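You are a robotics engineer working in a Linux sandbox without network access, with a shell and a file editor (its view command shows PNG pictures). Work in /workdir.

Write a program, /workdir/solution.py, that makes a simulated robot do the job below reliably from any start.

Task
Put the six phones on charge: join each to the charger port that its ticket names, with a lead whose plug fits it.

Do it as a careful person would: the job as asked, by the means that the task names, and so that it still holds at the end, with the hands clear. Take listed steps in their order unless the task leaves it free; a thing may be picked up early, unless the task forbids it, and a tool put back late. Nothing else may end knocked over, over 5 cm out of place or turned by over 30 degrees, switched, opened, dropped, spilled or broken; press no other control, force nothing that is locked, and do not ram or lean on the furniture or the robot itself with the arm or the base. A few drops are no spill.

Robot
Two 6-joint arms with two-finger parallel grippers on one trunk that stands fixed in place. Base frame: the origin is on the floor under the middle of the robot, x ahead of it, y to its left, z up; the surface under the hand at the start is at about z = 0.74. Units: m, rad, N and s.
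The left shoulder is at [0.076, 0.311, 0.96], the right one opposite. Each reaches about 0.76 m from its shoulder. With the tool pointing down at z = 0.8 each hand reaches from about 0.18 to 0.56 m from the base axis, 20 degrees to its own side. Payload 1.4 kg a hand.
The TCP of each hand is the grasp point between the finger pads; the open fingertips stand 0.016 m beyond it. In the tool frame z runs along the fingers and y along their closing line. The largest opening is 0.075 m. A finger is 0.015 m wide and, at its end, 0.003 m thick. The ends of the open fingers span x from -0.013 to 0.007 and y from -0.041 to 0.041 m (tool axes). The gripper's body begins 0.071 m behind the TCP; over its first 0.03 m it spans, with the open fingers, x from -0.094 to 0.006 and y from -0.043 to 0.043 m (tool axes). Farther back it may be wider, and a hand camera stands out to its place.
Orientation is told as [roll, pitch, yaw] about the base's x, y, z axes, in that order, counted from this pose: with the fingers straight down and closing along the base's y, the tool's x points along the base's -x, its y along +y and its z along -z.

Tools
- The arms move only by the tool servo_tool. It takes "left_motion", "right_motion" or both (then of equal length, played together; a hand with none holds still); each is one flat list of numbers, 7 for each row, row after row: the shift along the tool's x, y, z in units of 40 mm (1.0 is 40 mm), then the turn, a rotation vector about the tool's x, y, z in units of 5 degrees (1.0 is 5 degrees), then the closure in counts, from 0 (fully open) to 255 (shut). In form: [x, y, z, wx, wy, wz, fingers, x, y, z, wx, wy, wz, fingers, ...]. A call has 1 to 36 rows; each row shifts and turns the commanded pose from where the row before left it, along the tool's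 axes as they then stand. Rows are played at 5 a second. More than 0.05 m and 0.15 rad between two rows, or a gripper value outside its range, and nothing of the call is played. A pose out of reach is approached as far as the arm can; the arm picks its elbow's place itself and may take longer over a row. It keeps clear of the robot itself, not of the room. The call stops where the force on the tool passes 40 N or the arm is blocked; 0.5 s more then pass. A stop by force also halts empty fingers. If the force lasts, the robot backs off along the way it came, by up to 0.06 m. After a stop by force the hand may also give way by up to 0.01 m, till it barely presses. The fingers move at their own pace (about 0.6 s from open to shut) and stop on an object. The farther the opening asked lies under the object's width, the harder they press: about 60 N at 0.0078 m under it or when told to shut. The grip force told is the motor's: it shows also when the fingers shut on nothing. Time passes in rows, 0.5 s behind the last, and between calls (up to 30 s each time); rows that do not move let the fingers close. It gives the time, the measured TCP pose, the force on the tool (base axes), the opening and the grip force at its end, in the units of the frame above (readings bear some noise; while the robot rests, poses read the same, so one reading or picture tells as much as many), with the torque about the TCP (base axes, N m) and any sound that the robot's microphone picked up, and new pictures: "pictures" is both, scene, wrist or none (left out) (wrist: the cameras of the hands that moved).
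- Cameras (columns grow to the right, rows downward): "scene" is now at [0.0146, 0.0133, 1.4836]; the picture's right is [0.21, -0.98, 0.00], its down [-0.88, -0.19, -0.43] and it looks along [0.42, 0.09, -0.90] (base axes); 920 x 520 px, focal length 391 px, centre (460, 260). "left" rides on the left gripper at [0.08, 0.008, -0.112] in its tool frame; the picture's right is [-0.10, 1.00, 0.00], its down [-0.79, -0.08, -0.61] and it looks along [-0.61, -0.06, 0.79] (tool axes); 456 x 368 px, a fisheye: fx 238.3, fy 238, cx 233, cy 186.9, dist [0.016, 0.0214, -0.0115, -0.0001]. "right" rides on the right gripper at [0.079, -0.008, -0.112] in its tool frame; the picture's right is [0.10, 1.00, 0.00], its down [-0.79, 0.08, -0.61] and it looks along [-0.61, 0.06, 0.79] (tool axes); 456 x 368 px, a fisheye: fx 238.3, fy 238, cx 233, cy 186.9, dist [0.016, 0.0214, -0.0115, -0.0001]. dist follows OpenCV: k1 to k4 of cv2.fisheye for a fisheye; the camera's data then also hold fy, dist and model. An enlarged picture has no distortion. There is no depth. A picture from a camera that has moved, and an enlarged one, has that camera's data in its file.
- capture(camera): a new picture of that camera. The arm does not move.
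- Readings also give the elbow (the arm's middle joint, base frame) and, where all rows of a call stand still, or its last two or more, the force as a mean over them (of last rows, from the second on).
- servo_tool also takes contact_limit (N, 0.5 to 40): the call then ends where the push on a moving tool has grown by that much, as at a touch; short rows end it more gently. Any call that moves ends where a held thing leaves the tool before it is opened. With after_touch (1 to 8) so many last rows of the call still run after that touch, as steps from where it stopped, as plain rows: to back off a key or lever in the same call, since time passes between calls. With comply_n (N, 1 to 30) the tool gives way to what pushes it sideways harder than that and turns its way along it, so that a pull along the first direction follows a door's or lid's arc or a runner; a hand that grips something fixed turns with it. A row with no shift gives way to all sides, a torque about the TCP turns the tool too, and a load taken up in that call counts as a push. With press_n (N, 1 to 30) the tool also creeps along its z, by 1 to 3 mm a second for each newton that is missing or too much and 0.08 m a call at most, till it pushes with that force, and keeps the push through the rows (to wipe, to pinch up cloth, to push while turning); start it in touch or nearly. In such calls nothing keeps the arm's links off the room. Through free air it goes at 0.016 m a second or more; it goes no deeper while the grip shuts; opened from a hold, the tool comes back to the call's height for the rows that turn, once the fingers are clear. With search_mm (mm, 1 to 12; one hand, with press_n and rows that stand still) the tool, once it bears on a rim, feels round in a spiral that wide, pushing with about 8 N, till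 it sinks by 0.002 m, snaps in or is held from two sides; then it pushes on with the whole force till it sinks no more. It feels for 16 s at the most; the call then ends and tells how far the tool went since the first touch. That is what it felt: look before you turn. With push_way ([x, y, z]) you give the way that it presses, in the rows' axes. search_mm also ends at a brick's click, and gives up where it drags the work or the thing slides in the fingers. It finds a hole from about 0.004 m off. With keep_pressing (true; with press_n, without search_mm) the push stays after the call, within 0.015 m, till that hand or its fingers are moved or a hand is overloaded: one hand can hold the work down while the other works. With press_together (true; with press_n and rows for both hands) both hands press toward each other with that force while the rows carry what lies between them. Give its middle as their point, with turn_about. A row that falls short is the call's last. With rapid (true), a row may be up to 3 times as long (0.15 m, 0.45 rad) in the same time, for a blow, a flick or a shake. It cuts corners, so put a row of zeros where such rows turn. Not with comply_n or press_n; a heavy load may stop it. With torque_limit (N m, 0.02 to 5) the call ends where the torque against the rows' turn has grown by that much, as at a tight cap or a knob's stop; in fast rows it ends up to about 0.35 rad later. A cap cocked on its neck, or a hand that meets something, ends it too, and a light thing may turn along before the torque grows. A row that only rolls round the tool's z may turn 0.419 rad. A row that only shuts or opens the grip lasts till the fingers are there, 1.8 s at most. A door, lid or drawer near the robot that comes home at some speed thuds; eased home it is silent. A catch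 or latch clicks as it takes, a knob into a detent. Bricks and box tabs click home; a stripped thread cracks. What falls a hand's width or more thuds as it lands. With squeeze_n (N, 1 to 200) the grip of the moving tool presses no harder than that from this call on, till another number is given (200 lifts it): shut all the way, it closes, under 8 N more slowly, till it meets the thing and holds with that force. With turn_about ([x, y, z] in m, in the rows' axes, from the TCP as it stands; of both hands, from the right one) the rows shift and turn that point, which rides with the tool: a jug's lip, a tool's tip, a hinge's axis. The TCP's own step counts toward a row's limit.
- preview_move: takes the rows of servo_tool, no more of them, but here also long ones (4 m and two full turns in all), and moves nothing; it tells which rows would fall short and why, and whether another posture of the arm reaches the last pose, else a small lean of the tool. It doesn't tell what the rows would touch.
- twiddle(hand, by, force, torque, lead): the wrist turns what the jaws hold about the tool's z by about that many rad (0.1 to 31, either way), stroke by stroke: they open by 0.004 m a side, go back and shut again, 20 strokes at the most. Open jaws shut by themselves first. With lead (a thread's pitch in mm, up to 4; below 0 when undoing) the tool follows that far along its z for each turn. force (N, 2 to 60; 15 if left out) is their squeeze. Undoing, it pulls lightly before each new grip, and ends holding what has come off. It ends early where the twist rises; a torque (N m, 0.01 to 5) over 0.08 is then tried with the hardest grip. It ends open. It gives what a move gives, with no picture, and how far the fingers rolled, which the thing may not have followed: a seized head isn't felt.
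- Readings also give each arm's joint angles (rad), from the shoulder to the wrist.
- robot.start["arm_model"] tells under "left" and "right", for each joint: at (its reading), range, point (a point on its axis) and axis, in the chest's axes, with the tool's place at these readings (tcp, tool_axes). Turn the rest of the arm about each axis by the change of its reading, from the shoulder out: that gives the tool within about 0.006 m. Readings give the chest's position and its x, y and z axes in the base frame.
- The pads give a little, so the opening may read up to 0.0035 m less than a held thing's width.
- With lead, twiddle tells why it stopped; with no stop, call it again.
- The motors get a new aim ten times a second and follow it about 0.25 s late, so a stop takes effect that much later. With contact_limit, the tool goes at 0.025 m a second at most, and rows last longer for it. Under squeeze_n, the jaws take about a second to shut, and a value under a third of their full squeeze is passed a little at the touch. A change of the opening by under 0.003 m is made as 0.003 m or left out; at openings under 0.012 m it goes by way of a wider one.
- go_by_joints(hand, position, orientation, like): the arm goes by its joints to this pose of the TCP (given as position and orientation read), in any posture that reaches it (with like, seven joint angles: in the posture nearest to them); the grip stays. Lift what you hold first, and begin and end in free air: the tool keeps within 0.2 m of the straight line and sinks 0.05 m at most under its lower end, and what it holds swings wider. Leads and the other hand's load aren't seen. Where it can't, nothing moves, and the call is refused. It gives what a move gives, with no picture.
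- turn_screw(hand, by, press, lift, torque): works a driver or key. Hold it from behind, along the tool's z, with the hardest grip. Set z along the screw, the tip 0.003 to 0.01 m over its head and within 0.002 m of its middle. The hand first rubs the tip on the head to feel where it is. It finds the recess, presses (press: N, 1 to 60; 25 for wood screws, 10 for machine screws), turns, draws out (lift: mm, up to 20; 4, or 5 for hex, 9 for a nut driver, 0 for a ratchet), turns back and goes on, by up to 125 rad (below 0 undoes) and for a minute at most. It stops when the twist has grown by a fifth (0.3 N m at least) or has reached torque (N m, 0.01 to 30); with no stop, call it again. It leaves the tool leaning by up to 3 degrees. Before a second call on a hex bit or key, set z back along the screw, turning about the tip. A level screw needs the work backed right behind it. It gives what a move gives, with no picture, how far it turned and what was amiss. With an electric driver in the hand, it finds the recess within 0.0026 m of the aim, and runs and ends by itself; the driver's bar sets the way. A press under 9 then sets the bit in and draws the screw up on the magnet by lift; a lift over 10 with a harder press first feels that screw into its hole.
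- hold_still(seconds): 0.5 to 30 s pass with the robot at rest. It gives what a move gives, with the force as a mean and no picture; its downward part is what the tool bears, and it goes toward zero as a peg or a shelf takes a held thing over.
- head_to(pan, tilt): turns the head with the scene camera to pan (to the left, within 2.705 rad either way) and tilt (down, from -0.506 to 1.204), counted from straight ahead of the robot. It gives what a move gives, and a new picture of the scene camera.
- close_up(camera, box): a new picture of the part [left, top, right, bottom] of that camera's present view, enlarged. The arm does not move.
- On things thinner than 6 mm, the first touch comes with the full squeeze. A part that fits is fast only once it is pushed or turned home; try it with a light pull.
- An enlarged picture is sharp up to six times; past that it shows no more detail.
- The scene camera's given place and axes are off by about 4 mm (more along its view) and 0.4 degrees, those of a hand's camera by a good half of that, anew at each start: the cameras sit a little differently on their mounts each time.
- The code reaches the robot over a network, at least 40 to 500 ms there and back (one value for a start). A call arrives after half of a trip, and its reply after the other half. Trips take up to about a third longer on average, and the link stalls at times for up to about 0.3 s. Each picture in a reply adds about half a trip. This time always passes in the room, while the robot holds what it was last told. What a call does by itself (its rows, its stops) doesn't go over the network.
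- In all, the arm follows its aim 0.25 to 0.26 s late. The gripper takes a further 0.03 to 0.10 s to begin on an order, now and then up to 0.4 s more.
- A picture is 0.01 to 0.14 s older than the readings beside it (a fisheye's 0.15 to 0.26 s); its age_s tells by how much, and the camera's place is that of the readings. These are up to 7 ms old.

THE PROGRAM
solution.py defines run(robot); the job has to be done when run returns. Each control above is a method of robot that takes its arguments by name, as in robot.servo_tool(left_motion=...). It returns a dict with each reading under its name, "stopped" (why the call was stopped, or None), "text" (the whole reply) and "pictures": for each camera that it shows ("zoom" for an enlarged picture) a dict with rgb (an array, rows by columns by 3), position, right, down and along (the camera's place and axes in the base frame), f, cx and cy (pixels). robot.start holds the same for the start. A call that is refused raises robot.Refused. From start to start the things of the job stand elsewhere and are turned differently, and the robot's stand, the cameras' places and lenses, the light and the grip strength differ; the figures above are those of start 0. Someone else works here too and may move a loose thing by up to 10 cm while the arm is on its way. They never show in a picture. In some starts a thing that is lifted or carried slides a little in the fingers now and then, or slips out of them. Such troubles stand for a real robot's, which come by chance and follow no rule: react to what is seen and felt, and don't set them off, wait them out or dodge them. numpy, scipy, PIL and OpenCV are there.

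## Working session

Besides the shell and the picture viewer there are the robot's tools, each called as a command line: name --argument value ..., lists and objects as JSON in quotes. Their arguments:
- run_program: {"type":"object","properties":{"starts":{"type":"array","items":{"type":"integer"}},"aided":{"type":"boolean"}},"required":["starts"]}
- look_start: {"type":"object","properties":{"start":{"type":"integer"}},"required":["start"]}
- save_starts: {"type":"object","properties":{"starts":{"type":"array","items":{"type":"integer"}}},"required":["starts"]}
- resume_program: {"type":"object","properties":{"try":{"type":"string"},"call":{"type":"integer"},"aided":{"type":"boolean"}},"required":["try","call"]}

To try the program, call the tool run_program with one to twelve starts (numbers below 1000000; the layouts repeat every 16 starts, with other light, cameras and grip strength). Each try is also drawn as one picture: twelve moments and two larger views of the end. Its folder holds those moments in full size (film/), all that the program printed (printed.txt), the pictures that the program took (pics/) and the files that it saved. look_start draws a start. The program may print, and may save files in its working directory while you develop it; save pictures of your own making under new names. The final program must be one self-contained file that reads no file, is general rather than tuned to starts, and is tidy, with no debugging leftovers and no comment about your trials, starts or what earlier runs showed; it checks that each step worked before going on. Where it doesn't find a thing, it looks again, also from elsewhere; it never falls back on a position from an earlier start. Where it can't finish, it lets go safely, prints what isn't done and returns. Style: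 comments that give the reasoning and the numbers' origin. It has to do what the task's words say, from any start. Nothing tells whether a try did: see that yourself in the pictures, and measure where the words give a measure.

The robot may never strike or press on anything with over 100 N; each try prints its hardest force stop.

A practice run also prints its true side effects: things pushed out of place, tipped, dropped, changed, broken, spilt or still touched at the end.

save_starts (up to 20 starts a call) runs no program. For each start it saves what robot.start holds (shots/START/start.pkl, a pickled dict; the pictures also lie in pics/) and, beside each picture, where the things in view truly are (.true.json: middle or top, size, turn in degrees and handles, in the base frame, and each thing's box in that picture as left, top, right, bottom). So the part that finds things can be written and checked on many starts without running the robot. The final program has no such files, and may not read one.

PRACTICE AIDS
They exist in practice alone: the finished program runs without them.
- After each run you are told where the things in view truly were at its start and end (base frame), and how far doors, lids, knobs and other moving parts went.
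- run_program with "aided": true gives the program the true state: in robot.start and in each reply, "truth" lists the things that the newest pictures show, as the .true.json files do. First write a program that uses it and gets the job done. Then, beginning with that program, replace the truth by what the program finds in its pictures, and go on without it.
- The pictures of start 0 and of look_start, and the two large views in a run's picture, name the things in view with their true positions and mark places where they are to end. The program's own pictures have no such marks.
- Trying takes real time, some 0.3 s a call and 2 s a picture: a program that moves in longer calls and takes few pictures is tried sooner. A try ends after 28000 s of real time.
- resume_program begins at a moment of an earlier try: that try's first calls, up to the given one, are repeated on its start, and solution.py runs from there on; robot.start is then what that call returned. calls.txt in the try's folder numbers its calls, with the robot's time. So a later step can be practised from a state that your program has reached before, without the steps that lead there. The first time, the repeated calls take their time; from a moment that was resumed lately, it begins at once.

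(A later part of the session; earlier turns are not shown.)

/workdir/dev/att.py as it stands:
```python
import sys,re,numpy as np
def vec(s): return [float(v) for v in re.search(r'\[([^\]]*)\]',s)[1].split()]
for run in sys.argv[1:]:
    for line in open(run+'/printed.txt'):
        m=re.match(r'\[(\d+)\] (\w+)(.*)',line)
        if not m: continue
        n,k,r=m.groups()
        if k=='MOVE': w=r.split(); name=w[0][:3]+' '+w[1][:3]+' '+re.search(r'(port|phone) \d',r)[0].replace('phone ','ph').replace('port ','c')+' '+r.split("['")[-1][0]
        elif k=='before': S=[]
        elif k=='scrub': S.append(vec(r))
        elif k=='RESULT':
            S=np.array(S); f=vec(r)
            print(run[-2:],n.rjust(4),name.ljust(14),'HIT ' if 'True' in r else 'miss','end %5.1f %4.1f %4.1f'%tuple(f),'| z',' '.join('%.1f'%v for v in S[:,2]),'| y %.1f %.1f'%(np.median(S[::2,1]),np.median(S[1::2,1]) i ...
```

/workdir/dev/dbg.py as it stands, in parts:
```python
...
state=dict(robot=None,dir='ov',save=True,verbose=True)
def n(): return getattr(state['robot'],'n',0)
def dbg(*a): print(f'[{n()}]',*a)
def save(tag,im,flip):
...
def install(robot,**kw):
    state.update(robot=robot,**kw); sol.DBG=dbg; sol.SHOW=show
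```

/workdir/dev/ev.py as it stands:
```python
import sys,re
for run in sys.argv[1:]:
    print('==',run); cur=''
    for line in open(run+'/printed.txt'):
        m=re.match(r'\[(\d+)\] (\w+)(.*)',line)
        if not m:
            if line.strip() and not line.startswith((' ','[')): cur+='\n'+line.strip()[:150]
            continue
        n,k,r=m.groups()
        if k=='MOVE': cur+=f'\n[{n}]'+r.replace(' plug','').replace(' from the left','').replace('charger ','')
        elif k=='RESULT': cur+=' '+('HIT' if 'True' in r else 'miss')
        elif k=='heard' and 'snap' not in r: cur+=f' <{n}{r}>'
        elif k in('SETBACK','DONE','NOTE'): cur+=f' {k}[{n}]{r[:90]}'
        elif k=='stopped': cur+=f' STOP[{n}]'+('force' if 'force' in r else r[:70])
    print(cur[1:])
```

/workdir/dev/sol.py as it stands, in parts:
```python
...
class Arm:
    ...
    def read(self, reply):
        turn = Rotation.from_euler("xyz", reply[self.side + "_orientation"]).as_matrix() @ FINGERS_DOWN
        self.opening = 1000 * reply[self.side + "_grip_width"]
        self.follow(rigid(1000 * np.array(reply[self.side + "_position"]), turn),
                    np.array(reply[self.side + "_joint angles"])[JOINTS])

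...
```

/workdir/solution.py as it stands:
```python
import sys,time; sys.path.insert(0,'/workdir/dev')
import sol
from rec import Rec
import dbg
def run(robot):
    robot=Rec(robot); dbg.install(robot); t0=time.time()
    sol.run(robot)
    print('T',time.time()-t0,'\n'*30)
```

run_program --starts '[0,1,2,3]'

```text
start 0: the program ran to its end; ended at 894 s after 670 calls; force stops 0; side effects: none; picture: runs/026_start0/film.png
truly, at the start (base frame, m): white lead middle [0.346, -0.005, 0.742]; white wide plug middle [0.488, -0.022, 0.744], turned -105.0 degrees; white small plug middle [0.478, -0.062, 0.744], turned -105.0 degrees; black lead middle [0.37, 0.342, 0.742]; black wide plug middle [0.514, 0.342, 0.744], turned -98.0 degrees; black pin plug middle [0.511, 0.3, 0.744], turned -98.0 degrees; yellow lead middle [0.37, -0.192, 0.742]; yellow wide plug middle [0.514, -0.171, 0.744], turned -112.0 degrees; yellow small plug middle [0.499, -0.21, 0.744], turned -112.0 degrees; teal lead middle [0.333, 0.289, 0.743]; teal wide plug middle [0.468, 0.248, 0.744], turned -110.0 degrees; teal small plug middle [0.455, 0.208, 0.744], turned -117.0 degrees; pink lead middle [0.301, 0.136, 0.742]; pink wide plug middle [0.433, 0.081, 0.744], turned -121.0 degrees; pink small plug middle [0.412, 0.044, 0.744], turned -121.0 degrees; brown lead middle [0.275, -0.083, 0.742]
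truly, at the end (base frame, m): white lead middle [0.406, -0.024, 0.752]; white wide plug middle [0.531, 0.105, 0.772], turned -90.0 degrees; white small plug middle [0.531, -0.146, 0.772], turned -90.0 degrees; black lead middle [0.382, 0.322, 0.745]; black wide plug middle [0.506, 0.341, 0.744], turned -109.0 degrees; black pin plug middle [0.535, 0.272, 0.772], turned -90.0 degrees; yellow lead middle [0.378, -0.202, 0.75]; yellow wide plug middle [0.411, -0.178, 0.747], turned -158.0 degrees; yellow small plug middle [0.531, -0.234, 0.772], turned -90.0 degrees; teal lead middle [0.428, 0.214, 0.754]; teal wide plug middle [0.531, 0.071, 0.772], turned -90.0 degrees; teal small plug middle [0.531, 0.36, 0.772], turned -89.0 degrees; pink lead middle [0.423, 0.061, 0.754]; pink wide plug middle [0.531, -0.065, 0.772], turned -90.0 degrees; pink small plug middle [0.531, 0.186, 0.771], turned -89.0 degrees; brown lead middle [0.429, -0.143, 0.753]
hone 6 from the left brown pin plug 0.69 x 0.8 a -0.7
[649] hangs 29
[653] MOVE yellow wide plug [-124. -189.] -61 charger port 5 ['left', 'right'] q1.00 land 0 slide 0 room 7
[656] locate right at [-127. -182.   53.] n 58 share 1.00 d [ 0.21 -0.2   0.24] [ 0.03 -0.07 -0.16] sig [1.2  1.1  0.87]
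[657] see yellow wide plug share 0.55 [ 2.35 -1.99 -0.68  0.55 -1.55 -0.04]
[659] see yellow wide plug share 0.55 [ 1.05 -0.48 -0.25  1.34 -1.72 -0.2 ]
[662] down [ 2.3   0.17  1.08 -0.02  0.31 -0.03] z -2.100603635921509
[663] grip 12.7
[663] SETBACK the fingers closed on something else than the yellow wide plug
[668] at charger port 1 white wide plug 1.00 x 0.2 a 0.1
[668] hangs 22
[668] at charger port 2 teal wide plug 1.00 x 0.4 a 0.0
[668] hangs 24
[668] at charger port 3 brown wide plug 1.00 x 0.2 a 0.5
[668] hangs 24
[668] at charger port 6 pink wide plug 1.00 x 0.3 a -0.1
[668] hangs 26
[668] at phone 1 from the left teal small plug 1.00 x 0.2 a 1.2
[668] hangs 31
[668] at phone 2 from the left black pin plug 0.38 x 1.0 a 0.5
[668] hangs 20
[668] at phone 3 from the left pink small plug 1.00 x 0.2 a 0.9
[668] hangs 34
[668] at phone 4 from the left white small plug 1.00 x 0.3 a -0.5
[668] hangs 26
[668] at phone 5 from the left yellow small plug 1.00 x 0.7 a -0.5
[668] hangs 30
[668] at phone 6 from the left brown pin plug 0.69 x 0.7 a -0.6
[668] hangs 29
[668] MOVE black wide plug [-39. 322.] 162 charger port 4 [] q1.24 land 0 slide 33 room -22
[668] SETBACK neither the black wide plug nor its cord can be reached
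[670] at charger port 1 white wide plug 1.00 x 0.2 a 0.0
[670] hangs 22
[670] at charger port 2 teal wide plug 1.00 x 0.3 a 0.1
[670] hangs 24
[670] at charger port 3 brown wide plug 1.00 x 0.1 a 0.6
[670] hangs 22
[670] at charger port 6 pink wide plug 1.00 x 0.3 a -0.0
[670] hangs 26
[670] at phone 1 from the left teal small plug 1.00 x 0.2 a 1.1
[670] hangs 31
[670] at phone 2 from the left black pin plug 0.38 x 0.9 a -0.0
[670] hangs 20
[670] at phone 3 from the left pink small plug 1.00 x 0.1 a 0.9
[670] hangs 35
[670] at phone 4 from the left white small plug 1.00 x 0.3 a -0.6
[670] hangs 26
[670] at phone 5 from the left yellow small plug 1.00 x 0.7 a -0.6
[670] hangs 30
[670] at phone 6 from the left brown pin plug 0.69 x 0.7 a -0.6
[670] hangs 29
Not done: phone 2 from the left is not joined to charger port 4.
Not done: phone 5 from the left is not joined to charger port 5.
[670] DONE 10
T 670.1283893585205

start 1: the program ran to its end; ended at 1225 s after 775 calls; force stops 1, the hardest at 40 N; side effects: none; picture: runs/026_start1/film.png
truly, at the start (base frame, m): white lead middle [0.309, 0.044, 0.742]; white wide plug middle [0.45, 0.021, 0.744], turned -108.0 degrees; white small plug middle [0.438, -0.019, 0.744], turned -108.0 degrees; black lead middle [0.308, 0.218, 0.742]; black wide plug middle [0.422, 0.305, 0.745], turned -64.0 degrees; black pin plug middle [0.446, 0.27, 0.744], turned -62.0 degrees; yellow lead middle [0.32, -0.236, 0.743]; yellow wide plug middle [0.461, -0.241, 0.744], turned -98.0 degrees; yellow small plug middle [0.458, -0.283, 0.744], turned -100.0 degrees; teal lead middle [0.297, 0.246, 0.743]; teal wide plug middle [0.438, 0.21, 0.745], turned -115.0 degrees; teal small plug middle [0.417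, 0.169, 0.744], turned -111.0 degrees; pink lead middle [0.365, 0.107, 0.743]; pink wide plug middle [0.494, 0.176, 0.744], turned -94.0 degrees; pink small plug middle [0.492, 0.134, 0.744], turned -94.0 degrees; brown lead middle [0.295, -0.193, 0.742]
truly, at the end (base frame, m): white lead middle [0.406, -0.019, 0.753]; white wide plug middle [0.53, 0.105, 0.773], turned -92.0 degrees; white small plug middle [0.532, -0.146, 0.772], turned -90.0 degrees; black lead middle [0.367, 0.282, 0.748]; black wide plug middle [0.463, 0.307, 0.744], turned -122.0 degrees; black pin plug middle [0.534, 0.272, 0.772], turned -91.0 degrees; yellow lead middle [0.399, -0.133, 0.752]; yellow wide plug middle [0.53, -0.031, 0.772], turned -90.0 degrees; yellow small plug middle [0.531, -0.234, 0.772], turned -90.0 degrees; teal lead middle [0.421, 0.211, 0.754]; teal wide plug middle [0.531, 0.071, 0.772], turned -90.0 degrees; teal small plug middle [0.531, 0.36, 0.772], turned -89.0 degrees; pink lead middle [0.434, 0.042, 0.749]; pink wide plug middle [0.53, -0.065, 0.772], turned -91.0 degrees; pink small plug middle [0.523, 0.092, 0.744], turned -62.0 degrees; brown lead middle [0.43, -0.145, 0.755]
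k small plug left [-67.  35.   0.]
[749] locate left at [-70.  29.  54.] n 143 share 0.99 d [0.45 0.48 0.24] [ 0.01 -0.04  0.03] sig [1.08 1.17 1.11]
[752] down [ 1.76 -0.26  1.48 -0.03  0.4   0.1 ] z -2.1806341094932122
[753] NOTE tow grip 0.0
[753] SETBACK the fingers missed the cord
[758] at charger port 1 white wide plug 1.00 x 0.3 a -2.8
[758] hangs 20
[758] at charger port 2 teal wide plug 1.00 x 0.3 a -0.0
[758] hangs 24
[758] at charger port 3 brown wide plug 1.00 x 0.1 a 0.5
[758] hangs 21
[758] at charger port 5 yellow wide plug 1.00 x 0.3 a 0.2
[758] hangs 24
[758] at charger port 6 pink wide plug 1.00 x 0.2 a -0.7
[758] hangs 25
[758] at phone 1 from the left teal small plug 1.00 x 0.2 a 1.3
[758] hangs 30
[758] at phone 2 from the left black pin plug 0.38 x 0.9 a 0.4
[758] hangs 16
[758] at phone 4 from the left white small plug 1.00 x 0.6 a -0.3
[758] hangs 28
[758] at phone 5 from the left yellow small plug 1.00 x 0.2 a -0.1
[758] hangs 35
[758] at phone 6 from the left brown pin plug 0.68 x 1.0 a 0.5
[758] hangs 26
[762] MOVE black wide plug [-109.  259.] -57 charger port 4 ['left'] q0.74 land 42 slide 0 room 3
[765] locate left at [-90. 234.  51.] n 113 share 0.72 d [0.28 0.74 0.27] [ 0.05 -0.08  0.1 ] sig [1.16 1.04 0.96]
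[766] see black wide plug share 0.69 [ 3.18 -2.58  1.3  -3.82  3.4  -5.61]
[768] see black wide plug share 0.70 [ 0.7  -0.17  0.13 -2.96 -0.63 -1.16]
[771] see black wide plug share 0.08 [-2.86 -4.47 -0.61 -0.53  0.47  6.35]
[771] SETBACK the black wide plug is not where it was seen
[775] at charger port 1 white wide plug 1.00 x 0.3 a -2.7
[775] hangs 20
[775] at charger port 2 teal wide plug 1.00 x 0.3 a -0.0
[775] hangs 24
[775] at charger port 3 brown wide plug 1.00 x 0.2 a 0.4
[775] hangs 23
[775] at charger port 5 yellow wide plug 1.00 x 0.3 a 0.3
[775] hangs 24
[775] at charger port 6 pink wide plug 1.00 x 0.2 a -0.7
[775] hangs 25
[775] at phone 1 from the left teal small plug 1.00 x 0.2 a 1.3
[775] hangs 30
[775] at phone 2 from the left black pin plug 0.38 x 0.8 a -0.8
[775] hangs 20
[775] at phone 4 from the left white small plug 1.00 x 0.6 a -0.3
[775] hangs 28
[775] at phone 5 from the left yellow small plug 1.00 x 0.2 a -0.1
[775] hangs 36
[775] at phone 6 from the left brown pin plug 0.70 x 0.7 a 0.5
[775] hangs 26
Not done: phone 2 from the left is not joined to charger port 4.
Not done: phone 3 from the left is not joined to charger port 6.
[775] DONE 10
T 849.1706418991089

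start 2: the program ran to its end; ended at 815 s after 560 calls; force stops 0; side effects: none; picture: runs/026_start2/film.png
truly, at the start (base frame, m): white lead middle [0.325, 0.043, 0.743]; white wide plug middle [0.465, 0.013, 0.744], turned -112.0 degrees; white small plug middle [0.451, -0.027, 0.744], turned -111.0 degrees; black lead middle [0.337, 0.402, 0.742]; black wide plug middle [0.468, 0.344, 0.744], turned -122.0 degrees; black pin plug middle [0.449, 0.306, 0.744], turned -122.0 degrees; yellow lead middle [0.273, -0.22, 0.742]; yellow wide plug middle [0.413, -0.247, 0.744], turned -110.0 degrees; yellow small plug middle [0.4, -0.287, 0.744], turned -110.0 degrees; teal lead middle [0.313, 0.187, 0.742]; teal wide plug middle [0.45, 0.231, 0.744], turned -81.0 degrees; teal small plug middle [0.457, 0.189, 0.744], turned -81.0 degrees; pink lead middle [0.311, 0.113, 0.743]; pink wide plug middle [0.456, 0.128, 0.744], turned -91.0 degrees; pink small plug middle [0.45, 0.088, 0.744], turned -92.0 degrees; brown lead middle [0.337, -0.193, 0.742]
truly, at the end (base frame, m): white lead middle [0.406, -0.019, 0.752]; white wide plug middle [0.53, 0.105, 0.772], turned -89.0 degrees; white small plug middle [0.531, -0.146, 0.772], turned -90.0 degrees; black lead middle [0.415, 0.144, 0.761]; black wide plug middle [0.53, 0.003, 0.772], turned -90.0 degrees; black pin plug middle [0.534, 0.272, 0.772], turned 89.0 degrees; yellow lead middle [0.399, -0.129, 0.753]; yellow wide plug middle [0.53, -0.031, 0.772], turned -90.0 degrees; yellow small plug middle [0.531, -0.233, 0.772], turned -90.0 degrees; teal lead middle [0.435, 0.212, 0.757]; teal wide plug middle [0.531, 0.071, 0.772], turned -90.0 degrees; teal small plug middle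 [0.531, 0.36, 0.772], turned -90.0 degrees; pink lead middle [0.424, 0.06, 0.752]; pink wide plug middle [0.53, -0.065, 0.772], turned -90.0 degrees; pink small plug middle [0.531, 0.185, 0.772], turned -90.0 degrees; brown lead middle [0.432, -0.139, 0.754]
['right'] q1.49 land 0 slide 0 room 7
[529] locate right at [-147. -298.   52.] n 69 share 1.00 d [-0.   -0.25 -0.25] [ 0.1  -0.02 -0.17] sig [1.31 1.06 0.91]
[530] see yellow small plug share 1.00 [-0.84  0.4  -0.2   0.6   0.36  0.03]
[532] see yellow small plug share 1.00 [-0.33 -0.03 -0.13  0.04 -0.03  0.05]
[535] down [ 2.84 -2.9   0.23  0.42  0.49 -0.45] z -1.6458811221331828
[536] grip 11.299999999999999
[537] in hand share 0.75 [ 2.56 -0.05 -0.1  -0.24 -2.25  0.35] sd [2.18 0.2  1.   1.86 1.23 0.78]
[541] in hand share 0.95 [ 0.56 -0.   -0.27 -0.07  0.22  0.32] sd [1.77 0.19 0.83 1.55 0.74 0.83]
[541] room 17.357089313091162 tilt 29.83118410470145 roll 0.05833752435976182
[543] locate right at [ -44. -250.   43.] n 56 share 1.00 d [-0.38  1.54 -0.04] [-0.03  0.01  0.23] sig [1.19 1.07 1.08]
[545] locate right at [ -34. -254.   41.] n 25 share 0.86 d [-0.16  1.08 -0.11] [0.06 0.01 0.14] sig [1.1  0.94 1.08]
[545] in hand share 0.71 [-0.09  0.03  0.09 -0.04 -0.02  0.03] sd [1.58 0.17 0.74 1.26 0.79 0.69]
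[545] before [-4.88 -0.48 -2.79]
[547] scrub 2.5 -2.6 [ 1.75  2.93 -0.44] [3.5 0.8 0. ]
[548] scrub -2.5 -2.0 [ 2.46 -1.6  -0.07] [ 3.5  -0.8  -0.32]
[549] scrub 2.5 -1.4 [ 1.94  2.72 -0.24] [ 3.5   0.74 -0.61]
[550] scrub -2.5 -0.8 [ 2.1  -2.11 -0.01] [ 3.5  -0.93 -0.79]
[551] scrub 2.5 -0.2 [2.05 2.38 1.5 ] [ 3.5   0.7  -0.91]
[552] scrub -2.5 0.4 [ 2.28 -2.25  1.34] [ 3.5  -0.99 -1.16]
[553] heard snap
[553] pushed 21.0 [7.52 2.49 1.38]
[553] RESULT yellow small plug 0 [7.52 2.49 1.38] True
[560] at charger port 1 white wide plug 1.00 x 0.3 a 1.1
[560] hangs 21
[560] at charger port 2 teal wide plug 1.00 x 0.4 a 0.2
[560] hangs 24
[560] at charger port 3 brown wide plug 1.00 x 0.2 a 1.6
[560] hangs 25
[560] at charger port 4 black wide plug 0.91 x 0.4 a -0.2
[560] hangs 17
[560] at charger port 5 yellow wide plug 1.00 x 0.5 a 0.1
[560] hangs 30
[560] at charger port 6 pink wide plug 1.00 x 0.5 a -0.0
[560] hangs 25
[560] at phone 1 from the left teal small plug 1.00 x 0.6 a 0.7
[560] hangs 32
[560] at phone 2 from the left black pin plug 0.37 x 1.0 a 0.6
[560] hangs 17
[560] at phone 3 from the left pink small plug 1.00 x -0.0 a 1.0
[560] hangs 32
[560] at phone 4 from the left white small plug 1.00 x 0.2 a -0.5
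[560] hangs 25
[560] at phone 5 from the left yellow small plug 0.99 x 0.2 a -1.0
[560] hangs 33
[560] at phone 6 from the left brown pin plug 0.69 x 0.3 a 0.3
[560] hangs 27
[560] DONE 12
T 567.5769994258881

start 3: the program ran to its end; ended at 921 s after 675 calls; force stops 0; side effects: none; picture: runs/026_start3/film.png
truly, at the start (base frame, m): white lead middle [0.354, 0.02, 0.744]; white wide plug middle [0.498, -0.008, 0.744], turned -109.0 degrees; white small plug middle [0.477, -0.046, 0.744], turned -106.0 degrees; black lead middle [0.358, 0.369, 0.742]; black wide plug middle [0.498, 0.394, 0.744], turned -88.0 degrees; black pin plug middle [0.504, 0.352, 0.744], turned -88.0 degrees; yellow lead middle [0.301, -0.305, 0.742]; yellow wide plug middle [0.407, -0.209, 0.744], turned -56.0 degrees; yellow small plug middle [0.431, -0.244, 0.744], turned -56.0 degrees; teal lead middle [0.331, 0.234, 0.742]; teal wide plug middle [0.469, 0.198, 0.744], turned -113.0 degrees; teal small plug middle [0.453, 0.159, 0.744], turned -113.0 degrees; pink lead middle [0.296, 0.034, 0.743]; pink wide plug middle [0.428, 0.087, 0.744], turned -77.0 degrees; pink small plug middle [0.44, 0.049, 0.744], turned -76.0 degrees; brown lead middle [0.261, -0.032, 0.742]
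truly, at the end (base frame, m): white lead middle [0.414, -0.019, 0.748]; white wide plug middle [0.531, 0.105, 0.772], turned -90.0 degrees; white small plug middle [0.517, -0.197, 0.744], turned -131.0 degrees; black lead middle [0.489, 0.13, 0.771]; black wide plug middle [0.53, 0.003, 0.772], turned -90.0 degrees; black pin plug middle [0.534, 0.271, 0.772], turned -90.0 degrees; yellow lead middle [0.399, -0.135, 0.752]; yellow wide plug middle [0.53, -0.031, 0.772], turned -89.0 degrees; yellow small plug middle [0.531, -0.234, 0.772], turned -90.0 degrees; teal lead middle [0.429, 0.217, 0.754]; teal wide plug middle [0.53, 0.071, 0.772], turned -91.0 degrees; teal small plug middle [0.532, 0.36, 0.772], turned -90.0 degrees; pink lead middle [0.45, 0.056, 0.759]; pink wide plug middle [0.53, -0.065, 0.772], turned -90.0 degrees; pink small plug middle [0.531, 0.185, 0.772], turned -90.0 degrees; brown lead middle [0.435, -0.13, 0.754]
right [ -41. -179.    0.]
[654] locate right at [ -42. -175.   53.] n 114 share 1.00 d [ 0.46 -0.91  0.43] [-0.02 -0.02  0.  ] sig [1.09 1.15 1.07]
[657] down [ 1.47 -0.6   1.59  0.03  0.12 -0.05] z -2.1233890173971908
[658] NOTE tow grip 0.4
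[658] SETBACK the fingers missed the cord
[663] at charger port 1 white wide plug 1.00 x 0.0 a 0.1
[663] hangs 17
[663] at charger port 2 teal wide plug 1.00 x 0.3 a -1.0
[663] hangs 21
[663] at charger port 3 brown wide plug 1.00 x 0.1 a 0.2
[663] hangs 23
[663] at charger port 4 black wide plug 0.92 x 0.1 a 0.2
[663] hangs 23
[663] at charger port 5 yellow wide plug 1.00 x 0.0 a 0.6
[663] hangs 24
[663] at charger port 6 pink wide plug 1.00 x 0.1 a -0.2
[663] hangs 25
[663] at phone 1 from the left teal small plug 1.00 x 0.7 a 0.3
[663] hangs 32
[663] at phone 2 from the left black pin plug 0.29 x 1.1 a 1.2
[663] hangs 40
[663] at phone 3 from the left pink small plug 1.00 x 0.1 a 0.2
[663] hangs 29
[663] at phone 5 from the left yellow small plug 1.00 x -0.2 a -0.6
[663] hangs 31
[663] at phone 6 from the left brown pin plug 0.69 x 0.1 a -0.9
[663] hangs 29
[663] MOVE white small plug [ -23. -209.] -45 phone 4 from the left ['right'] q1.49 land 0 slide 0 room -14
[663] NOTE tow white small plug right [ -45. -186.    0.]
[666] locate right at [ -47. -182.   52.] n 103 share 1.00 d [ 0.01 -0.52  0.5 ] [-0.04  0.03  0.03] sig [1.08 1.13 1.06]
[669] down [ 0.85  0.43  1.56 -0.15  0.02  0.03] z -1.77964006732563
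[670] NOTE tow grip 0.8
[670] SETBACK the fingers missed the cord
[675] at charger port 1 white wide plug 1.00 x 0.0 a 0.1
[675] hangs 17
[675] at charger port 2 teal wide plug 1.00 x 0.3 a -1.0
[675] hangs 20
[675] at charger port 3 brown wide plug 1.00 x 0.1 a 0.3
[675] hangs 23
[675] at charger port 4 black wide plug 0.92 x 0.1 a 0.2
[675] hangs 23
[675] at charger port 5 yellow wide plug 1.00 x 0.0 a 0.6
[675] hangs 24
[675] at charger port 6 pink wide plug 1.00 x 0.1 a -0.2
[675] hangs 25
[675] at phone 1 from the left teal small plug 1.00 x 0.7 a 0.2
[675] hangs 31
[675] at phone 2 from the left black pin plug 0.29 x 1.1 a 1.2
[675] hangs 40
[675] at phone 3 from the left pink small plug 1.00 x 0.1 a 0.1
[675] hangs 30
[675] at phone 5 from the left yellow small plug 1.00 x -0.2 a -0.6
[675] hangs 31
[675] at phone 6 from the left brown pin plug 0.69 x 0.2 a -0.9
[675] hangs 29
Not done: phone 4 from the left is not joined to charger port 1.
[675] DONE 11
T 766.1341774463654
```

```bash
cd /workdir && python3 - <<'EOF'
s=open('dev/dbg.py').read()
s=s.replace("def dbg(*a): print(f'[{n()}]',*a)","def dbg(*a): print(f'[{n()}]',*a,file=state.get('log'),flush=True)")
open('dev/dbg.py','w').write(s)
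s=open('solution.py').read()
s=s.replace("dbg.install(robot);","dbg.install(robot,log=open('log.txt','w'));").replace("print('T',time.time()-t0,'\\n'*30)","print('T %.0f'%(time.time()-t0))")
open('solution.py','w').write(s)
for f in('dev/ev.py','dev/att.py'):
    s=open(f).read().replace("run+'/printed.txt'","run+'/log.txt'"); open(f,'w').write(s)
EOF
for d in runs/026_*; do cp $d/printed.txt $d/log.txt; done; python3 dev/ev.py runs/026_* | cut -c1-230
```

```text
== runs/026_start0
[41] brown wide [-127. -110.] -12 port 3 ['left', 'right'] q1.48 land 0 slide 0 room 7 HIT
[77] brown pin [-133. -150.] -29 phone 6 ['right'] q1.47 land 0 slide 0 room 7 miss miss miss STOP[136]: stopped in row 10 (right hand): the arm was blocked; the commanded p HIT
[143] white small [-20. -97.] 18 phone 4 ['right'] q1.49 land 0 slide 0 room 7 HIT
[180] white wide [-39. -62.] 20 port 1 ['left'] q1.45 land 0 slide 0 room 7 HIT
[216] pink small [-132.   26.] -31 phone 3 ['left'] q1.30 land 15 slide 0 room 7 HIT NOTE[253] askew charger port 1 white wide plug
[253] white wide reseat port 1 ['left'] <264 pop> HIT
[285] pink wide [-102.   61.] -67 port 6 ['left'] q1.36 land -15 slide 34 room 7 SETBACK[303] the pink wide plug sits badly in the fingers
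[311] pink wide [-149.  -61.] -43 port 6 ['left', 'right'] q1.50 land 0 slide 7 room 7 HIT
[347] teal wide [-77. 229.] -19 port 2 ['left'] q1.48 land 0 slide 0 room 7 HIT
[381] teal small [-64. 181.] 43 phone 1 ['left'] q1.50 land 18 slide 0 room 7 HIT
[422] yellow wide [ -31. -188.] -22 port 5 ['right'] q1.49 land 0 slide 0 room -22 NOTE[422] tow yellow wide plug right [ -99. -174.    0.] NOTE[429] tow grip 0.0 SETBACK[429] the fingers missed the cord
[438] yellow small [ -45. -228.] -22 phone 5 ['right'] q1.50 land 0 slide 0 room 7 HIT
[478] yellow wide [ -40. -190.] -41 port 5 ['right'] q1.49 land 0 slide 0 room -21 NOTE[478] tow yellow wide plug right [-119. -159.    0.] NOTE[485] tow grip 0.0 SETBACK[485] the fingers missed the cord
[494] yellow wide [ -41. -189.] -42 port 5 ['right'] q1.49 land 0 slide 0 room -21 NOTE[494] tow yellow wide plug right [-119. -157.    0.] NOTE[501] tow grip 0.0 SETBACK[501] the fingers missed the cord
[510] black wide [-40. 277.] -6 port 4 ['left'] q0.76 land 0 slide 0 room 7 SETBACK[520] the fingers closed on something else than the black wide plug
[529] black pin [-37. 276.] -8 phone 2 ['left'] q1.43 land 0 slide 0 room 7 HIT
[562] black wide [-32. 322.] -8 port 4 ['left'] q1.15 land 0 slide 0 room -25 NOTE[562] tow black wide plug left [-124.  336.    0.] NOTE[569] tow grip 0.0 SETBACK[569] the fingers missed the cord
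[578] black wide [-31. 323.] -11 port 4 ['left'] q1.15 land 0 slide 0 room -25 NOTE[578] tow black wide plug left [-111.  337.    0.] NOTE[585] tow grip 0.0 SETBACK[585] the fingers missed the cord
[590] yellow wide [ -42. -188.] -45 port 5 ['right'] q1.49 land 0 slide 0 room -21 NOTE[590] tow yellow wide plug right [-119. -156.    0.] NOTE[597] tow grip 0.4 SETBACK[597] the fingers missed the cord
[602] yellow wide [ -42. -188.] -44 port 5 ['right'] q1.49 land 0 slide 0 room -21 NOTE[602] tow yellow wide plug right [-123. -157.    0.] NOTE[609] tow grip 0.0 SETBACK[609] the fingers missed the cord
[614] yellow wide [ -18. -251.] -58 port 5 ['right'] q1.19 land 0 slide 0 room -28 NOTE[614] tow yellow wide plug right [ -66. -197.    0.] NOTE[621] tow grip 1.1
[635] black wide [-39. 322.] 162 port 4 [] q1.25 land 0 slide 33 room -22 SETBACK[635] neither the black wide plug nor its cord can be reached
[641] black wide [-39. 322.] 162 port 4 [] q1.24 land 0 slide 33 room -22 SETBACK[641] neither the black wide plug nor its cord can be reached
[647] black wide [-39. 322.] 162 port 4 [] q1.24 land 0 slide 33 room -22 SETBACK[647] neither the black wide plug nor its cord can be reached
[653] yellow wide [-124. -189.] -61 port 5 ['left', 'right'] q1.00 land 0 slide 0 room 7 SETBACK[663] the fingers closed on something else than the yellow wide plug
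[668] black wide [-39. 322.] 162 port 4 [] q1.24 land 0 slide 33 room -22 SETBACK[668] neither the black wide plug nor its cord can be reached
Not done: phone 2 from the left is not joined to charger port 4.
Not done: phone 5 from the left is not joined to charger port 5. DONE[670] 10
T 670.1283893585205
== runs/026_start1
[41] teal small [-127.  149.] -20 phone 1 ['left'] q1.49 land -3 slide 9 room 7 HIT
[82] teal wide [-107.  191.] -21 port 2 ['left'] q1.50 land 0 slide 0 room 7 HIT
[122] pink wide [-51. 156.] -3 port 6 ['left'] q1.50 land 0 slide 10 room 7 HIT
[162] pink small [-16. 110.] 19 phone 3 ['left'] q1.48 land 0 slide 0 room -16 NOTE[162] tow pink small plug left [-46.  99.   0.] NOTE[169] tow grip 0.0 SETBACK[169] the fingers missed the cord
[178] pink small [-17. 112.] 21 phone 3 ['left'] q1.50 land 0 slide 0 room -15 NOTE[178] tow pink small plug left [-47. 100.   0.] NOTE[185] tow grip 0.0 SETBACK[185] the fingers missed the cord
[194] pink small [-17. 115.] 25 phone 3 ['left'] q1.50 land 0 slide 0 room -16 NOTE[194] tow pink small plug left [-46. 101.   0.] NOTE[201] tow grip 0.0 SETBACK[201] the fingers missed the cord
[210] white wide [-95.   2.] -17 port 1 ['left'] q1.27 land 24 slide 0 room 7 miss HIT
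[271] white small [-107.  -37.] -26 phone 4 ['right'] q1.48 land -15 slide 17 room 7 HIT
[313] yellow wide [ -84. -260.] -8 port 5 ['right'] q1.50 land 0 slide 0 room 7 miss HIT
[376] yellow small [ -84. -301.] -23 phone 5 ['right'] q1.50 land 0 slide 0 room 7 HIT
[415] brown pin [-106. -185.] 18 phone 6 ['right'] q1.49 land 0 slide 0 room 7 HIT
[448] brown wide [-122. -151.] 19 port 3 ['right'] q1.48 land 0 slide 10 room 7 HIT
[487] black wide [-177.  182.] 35 port 4 ['left', 'right'] q0.71 land -12 slide 33 room 7 SETBACK[491] the black wide plug is not where it was seen
[499] black wide [-13.  39.] -86 port 4 ['left'] q0.65 land 0 slide 0 room -31 NOTE[499] tow black wide plug left [38. 78.  0.] STOP[506]force NOTE[506] tow grip 9.799999999999999
[520] black pin [-190.  175.] 23 phone 2 ['left'] q1.00 land 0 slide 21 room 7 SETBACK[524] the black pin plug is not where it was seen
[532] black wide [-12.  76.] -89 port 4 ['left'] q0.64 land 0 slide 0 room -32 NOTE[532] tow black wide plug left [ 37. 110.   0.] NOTE[539] tow grip 0.0 SETBACK[539] the fingers missed the cord
[548] black pin [-15.  99.] 30 phone 2 ['left'] q0.85 land 0 slide 37 room -27 NOTE[548] tow black pin plug left [-59.  82.   0.] NOTE[555] tow grip 0.4 SETBACK[555] the fingers missed the cord
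[564] black pin [-190.  175.] 23 phone 2 ['left'] q0.99 land 0 slide 21 room 7 SETBACK[574] the fingers closed on something else than the black pin plug
[583] pink small [-14. 113.] 47 phone 3 ['left'] q1.48 land 0 slide 0 room -23 NOTE[583] tow pink small plug left [-83.  31.   0.] NOTE[590] tow grip 0.0 SETBACK[590] the fingers missed the cord
[599] pink small [-17.  65.] 43 phone 3 ['left'] q1.34 land 0 slide 0 room -28 NOTE[599] tow pink small plug left [-103.  -12.    0.] NOTE[606] tow grip 0.0 SETBACK[606] the fingers missed the cord
[611] pink small [-17.  66.] 42 phone 3 ['left'] q1.34 land 0 slide 0 room -27 NOTE[611] tow pink small plug left [-104.  -11.    0.] NOTE[618] tow grip 0.0 SETBACK[618] the fingers missed the cord
[627] black wide [-108.  261.] 57 port 4 ['left'] q1.20 land 0 slide 34 room -2 NOTE[627] tow black wide plug left [-193.  177.    0.] NOTE[634] tow grip 1.8
[648] black wide [-133.  220.] 19 port 4 ['left'] q0.94 land 27 slide 0 room 7 SETBACK[660] the fingers closed on something else than the black wide plug
[669] black pin [-176.  198.] -152 phone 2 [] q0.88 land 0 slide 38 room -2 NOTE[669] tow black pin plug left [-155.  220.    0.] NOTE[676] tow grip 0.0 SETBACK[676] the fingers missed the cord
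[681] black pin [-127.  185.] -21 phone 2 ['left'] q1.45 land 21 slide 0 room 7 miss HIT
[725] black wide [-85. 219.] -60 port 4 ['left'] q1.35 land 0 slide 0 room 7 NOTE[725] tow black wide plug left [-149.  285.    0.] NOTE[732] tow grip 1.7
[746] pink small [-18.  70.] 34 phone 3 ['left'] q1.46 land 0 slide 0 room -24 NOTE[746] tow pink small plug left [-67.  35.   0.] NOTE[753] tow grip 0.0 SETBACK[753] the fingers missed the cord
[762] black wide [-109.  259.] -57 port 4 ['left'] q0.74 land 42 slide 0 room 3 SETBACK[771] the black wide plug is not where it was seen
Not done: phone 2 from the left is not joined to charger port 4.
Not done: phone 3 from the left is not joined to charger port 6. DONE[775] 10
T 849.1706418991089
== runs/026_start2
[41] pink wide [-89. 108.] -1 port 6 ['left', 'right'] q1.50 land 0 slide 0 room 7 HIT
[76] pink small [-85.  79.] 7 phone 3 ['left'] q1.50 land 0 slide 0 room 7 HIT
[117] white wide [-80.  -2.] -33 port 1 ['left'] q1.48 land 0 slide 0 room 7 miss HIT
[161] white small [-94. -45.] -27 phone 4 ['right'] q1.14 land 0 slide 29 room -2 NOTE[161] tow white small plug right [-151.  -16.    0.] NOTE[168] tow grip 0.0 SETBACK[168] the fingers missed the cord
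[173] white small [-102.  -52.] -28 phone 4 ['right'] q1.40 land -42 slide 37 room 5 HIT
[211] black wide [-77. 326.] -32 port 4 ['left'] q1.34 land 0 slide 0 room 7 HIT
[246] black pin [-72. 255.] 42 phone 2 ['left'] q1.43 land 0 slide 0 room 7 miss miss miss STOP[308]: stopped in row 10 (left hand): the arm was blocked; the commanded po miss SETBACK[309] the black pin plug does not go into phone
[317] black pin [-117.  258.] 39 phone 2 ['left'] q1.49 land 0 slide 0 room 7 HIT
[353] teal small [-86. 168.] 15 phone 1 ['left'] q1.50 land -9 slide 0 room 7 HIT
[389] teal wide [-83. 225.] -38 port 2 ['left'] q1.39 land 18 slide 0 room 7 HIT
[426] brown pin [ -67. -236.] 33 phone 6 ['right'] q1.50 land 0 slide 0 room 7 HIT
[455] brown wide [ -86. -204.] 55 port 3 ['right'] q1.49 land 0 slide 0 room 7 HIT
[487] yellow wide [-132. -265.] -18 port 5 ['right'] q1.49 land 0 slide 0 room 7 HIT
[526] yellow small [-142. -303.] -42 phone 5 ['right'] q1.49 land 0 slide 0 room 7 HIT DONE[560] 12
T 567.5769994258881
== runs/026_start3
[41] white wide [-48. -27.] -19 port 1 ['left'] q1.47 land 0 slide 0 room 7 HIT
[79] white small [-56. -68.] -12 phone 4 ['right'] q1.47 land 0 slide 0 room 7 HIT
[119] black pin [-44. 330.] 2 phone 2 ['left'] q1.46 land 0 slide 0 room 7 HIT
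[152] black wide [-47. 372.] 2 port 4 ['left'] q1.46 land 0 slide 0 room 7 HIT
[193] teal small [-91. 139.] -13 phone 1 ['left'] q1.49 land 0 slide 0 room 7 miss HIT
[256] teal wide [-74. 181.] -36 port 2 ['left'] q1.30 land 0 slide 0 room 7 HIT
[294] pink wide [-117.   66.] 14 port 6 ['left', 'right'] q1.50 land -42 slide 20 room 7 HIT
[333] pink small [-99.  55.] 26 phone 3 ['left'] q1.24 land 0 slide 29 room -2 NOTE[333] tow pink small plug left [-128.   41.    0.] NOTE[340] tow grip 2.3 <342 pop> NOTE[350] lost charger port 1 white wide plug
[350] white wide [-65. 106.] -23 port 1 ['left'] q1.37 land 9 slide 9 room 7 HIT
[388] pink small [-167.  145.] 40 phone 3 ['left'] q1.49 land 0 slide 0 room 7 HIT
[423] yellow small [-112. -265.] 33 phone 5 ['right'] q1.46 land 0 slide 0 room 7 HIT
[461] yellow wide [-136. -226.] 16 port 5 ['right'] q1.50 land 0 slide 0 room 7 HIT
[496] brown wide [-148.  -75.] -74 port 3 ['left'] q1.16 land 42 slide 0 room 2 SETBACK[508] the fingers closed on something else than the brown wide plug NOTE[513] lost phone 4 from the left white small plug
[517] white small [  -4. -157.] -32 phone 4 ['right'] q0.78 land 0 slide 0 room -25 NOTE[517] tow white small plug right [ -36. -133.    0.] <522 pop> NOTE[524] tow grip 0.0 SETBACK[524] the fingers missed the cord
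[529] white small [ -20. -165.] -40 phone 4 ['right'] q1.48 land 0 slide 0 room -14 NOTE[529] tow white small plug right [ -44. -144.    0.] NOTE[536] tow grip 0.0 SETBACK[536] the fingers missed the cord
[541] brown pin [-173. -144.] -37 phone 6 ['right'] q1.48 land 0 slide 0 room 7 HIT
[572] brown wide [-150.  -68.] -96 port 3 ['left'] q1.33 land -36 slide 52 room 7 SETBACK[581] the brown wide plug is not where it was seen
[589] brown wide [-151.  -87.] -100 port 3 ['left'] q0.99 land -33 slide 45 room 7 HIT
[627] white small [ -14. -200.] -72 phone 4 ['right'] q1.46 land 0 slide 0 room -27 NOTE[627] tow white small plug right [ -38. -146.    0.] NOTE[634] tow grip 0.4 SETBACK[634] the fingers missed the cord
[639] white small [ -16. -201.] -64 phone 4 ['right'] q1.46 land 0 slide 0 room -25 NOTE[639] tow white small plug right [ -32. -168.    0.] NOTE[646] tow grip 0.4 SETBACK[646] the fingers missed the cord
[651] white small [ -21. -204.] -52 phone 4 ['right'] q1.48 land 0 slide 0 room -18 NOTE[651] tow white small plug right [ -41. -179.    0.] NOTE[658] tow grip 0.4 SETBACK[658] the fingers missed the cord
[663] white small [ -23. -209.] -45 phone 4 ['right'] q1.49 land 0 slide 0 room -14 NOTE[663] tow white small plug right [ -45. -186.    0.] NOTE[670] tow grip 0.8 SETBACK[670] the fingers missed the cord
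Not done: phone 4 from the left is not joined to charger port 1. DONE[675] 11
T 766.1341774463654
```

```bash
cd /workdir && cat > dev/plans.py <<'EOF'
import sys,glob,cv2,numpy as np
# usage: plans.py cols run:n,n,n run:n ...   (plan pictures, cropped)
ims=[]
for a in sys.argv[2:]:
    run,ns=a.split(':'); d=glob.glob(f'/workdir/runs/{run.replace("s","_start")}')[0]
    fs=sorted(glob.glob(d+'/ov/*_plan.jpg')); num=[int(f.split('/')[-1][:4]) for f in fs]
    for n in map(int,ns.split(',')):
        k=max(i for i,m in enumerate(num) if m<=n); im=cv2.imread(fs[k])[20:340,30:-30].copy()
        cv2.putText(im,f'{run} {num[k]}',(5,310),0,.5,(0,255,255),1); ims.append(im)
c=int(sys.argv[1]); ims+=[ims[0]*0]*(-len(ims)%c)
cv2.imwrite('/workdir/v/a.png',np.vstack([np.hstack(ims[k:k+c]) for k in range(0,len(ims),c)]))
EOF
python3 dev/plans.py 2 026s0:41,143,510,653 026s1:41,162,487,762 026s3:333,350,496,517
```

```text
(no output)
```

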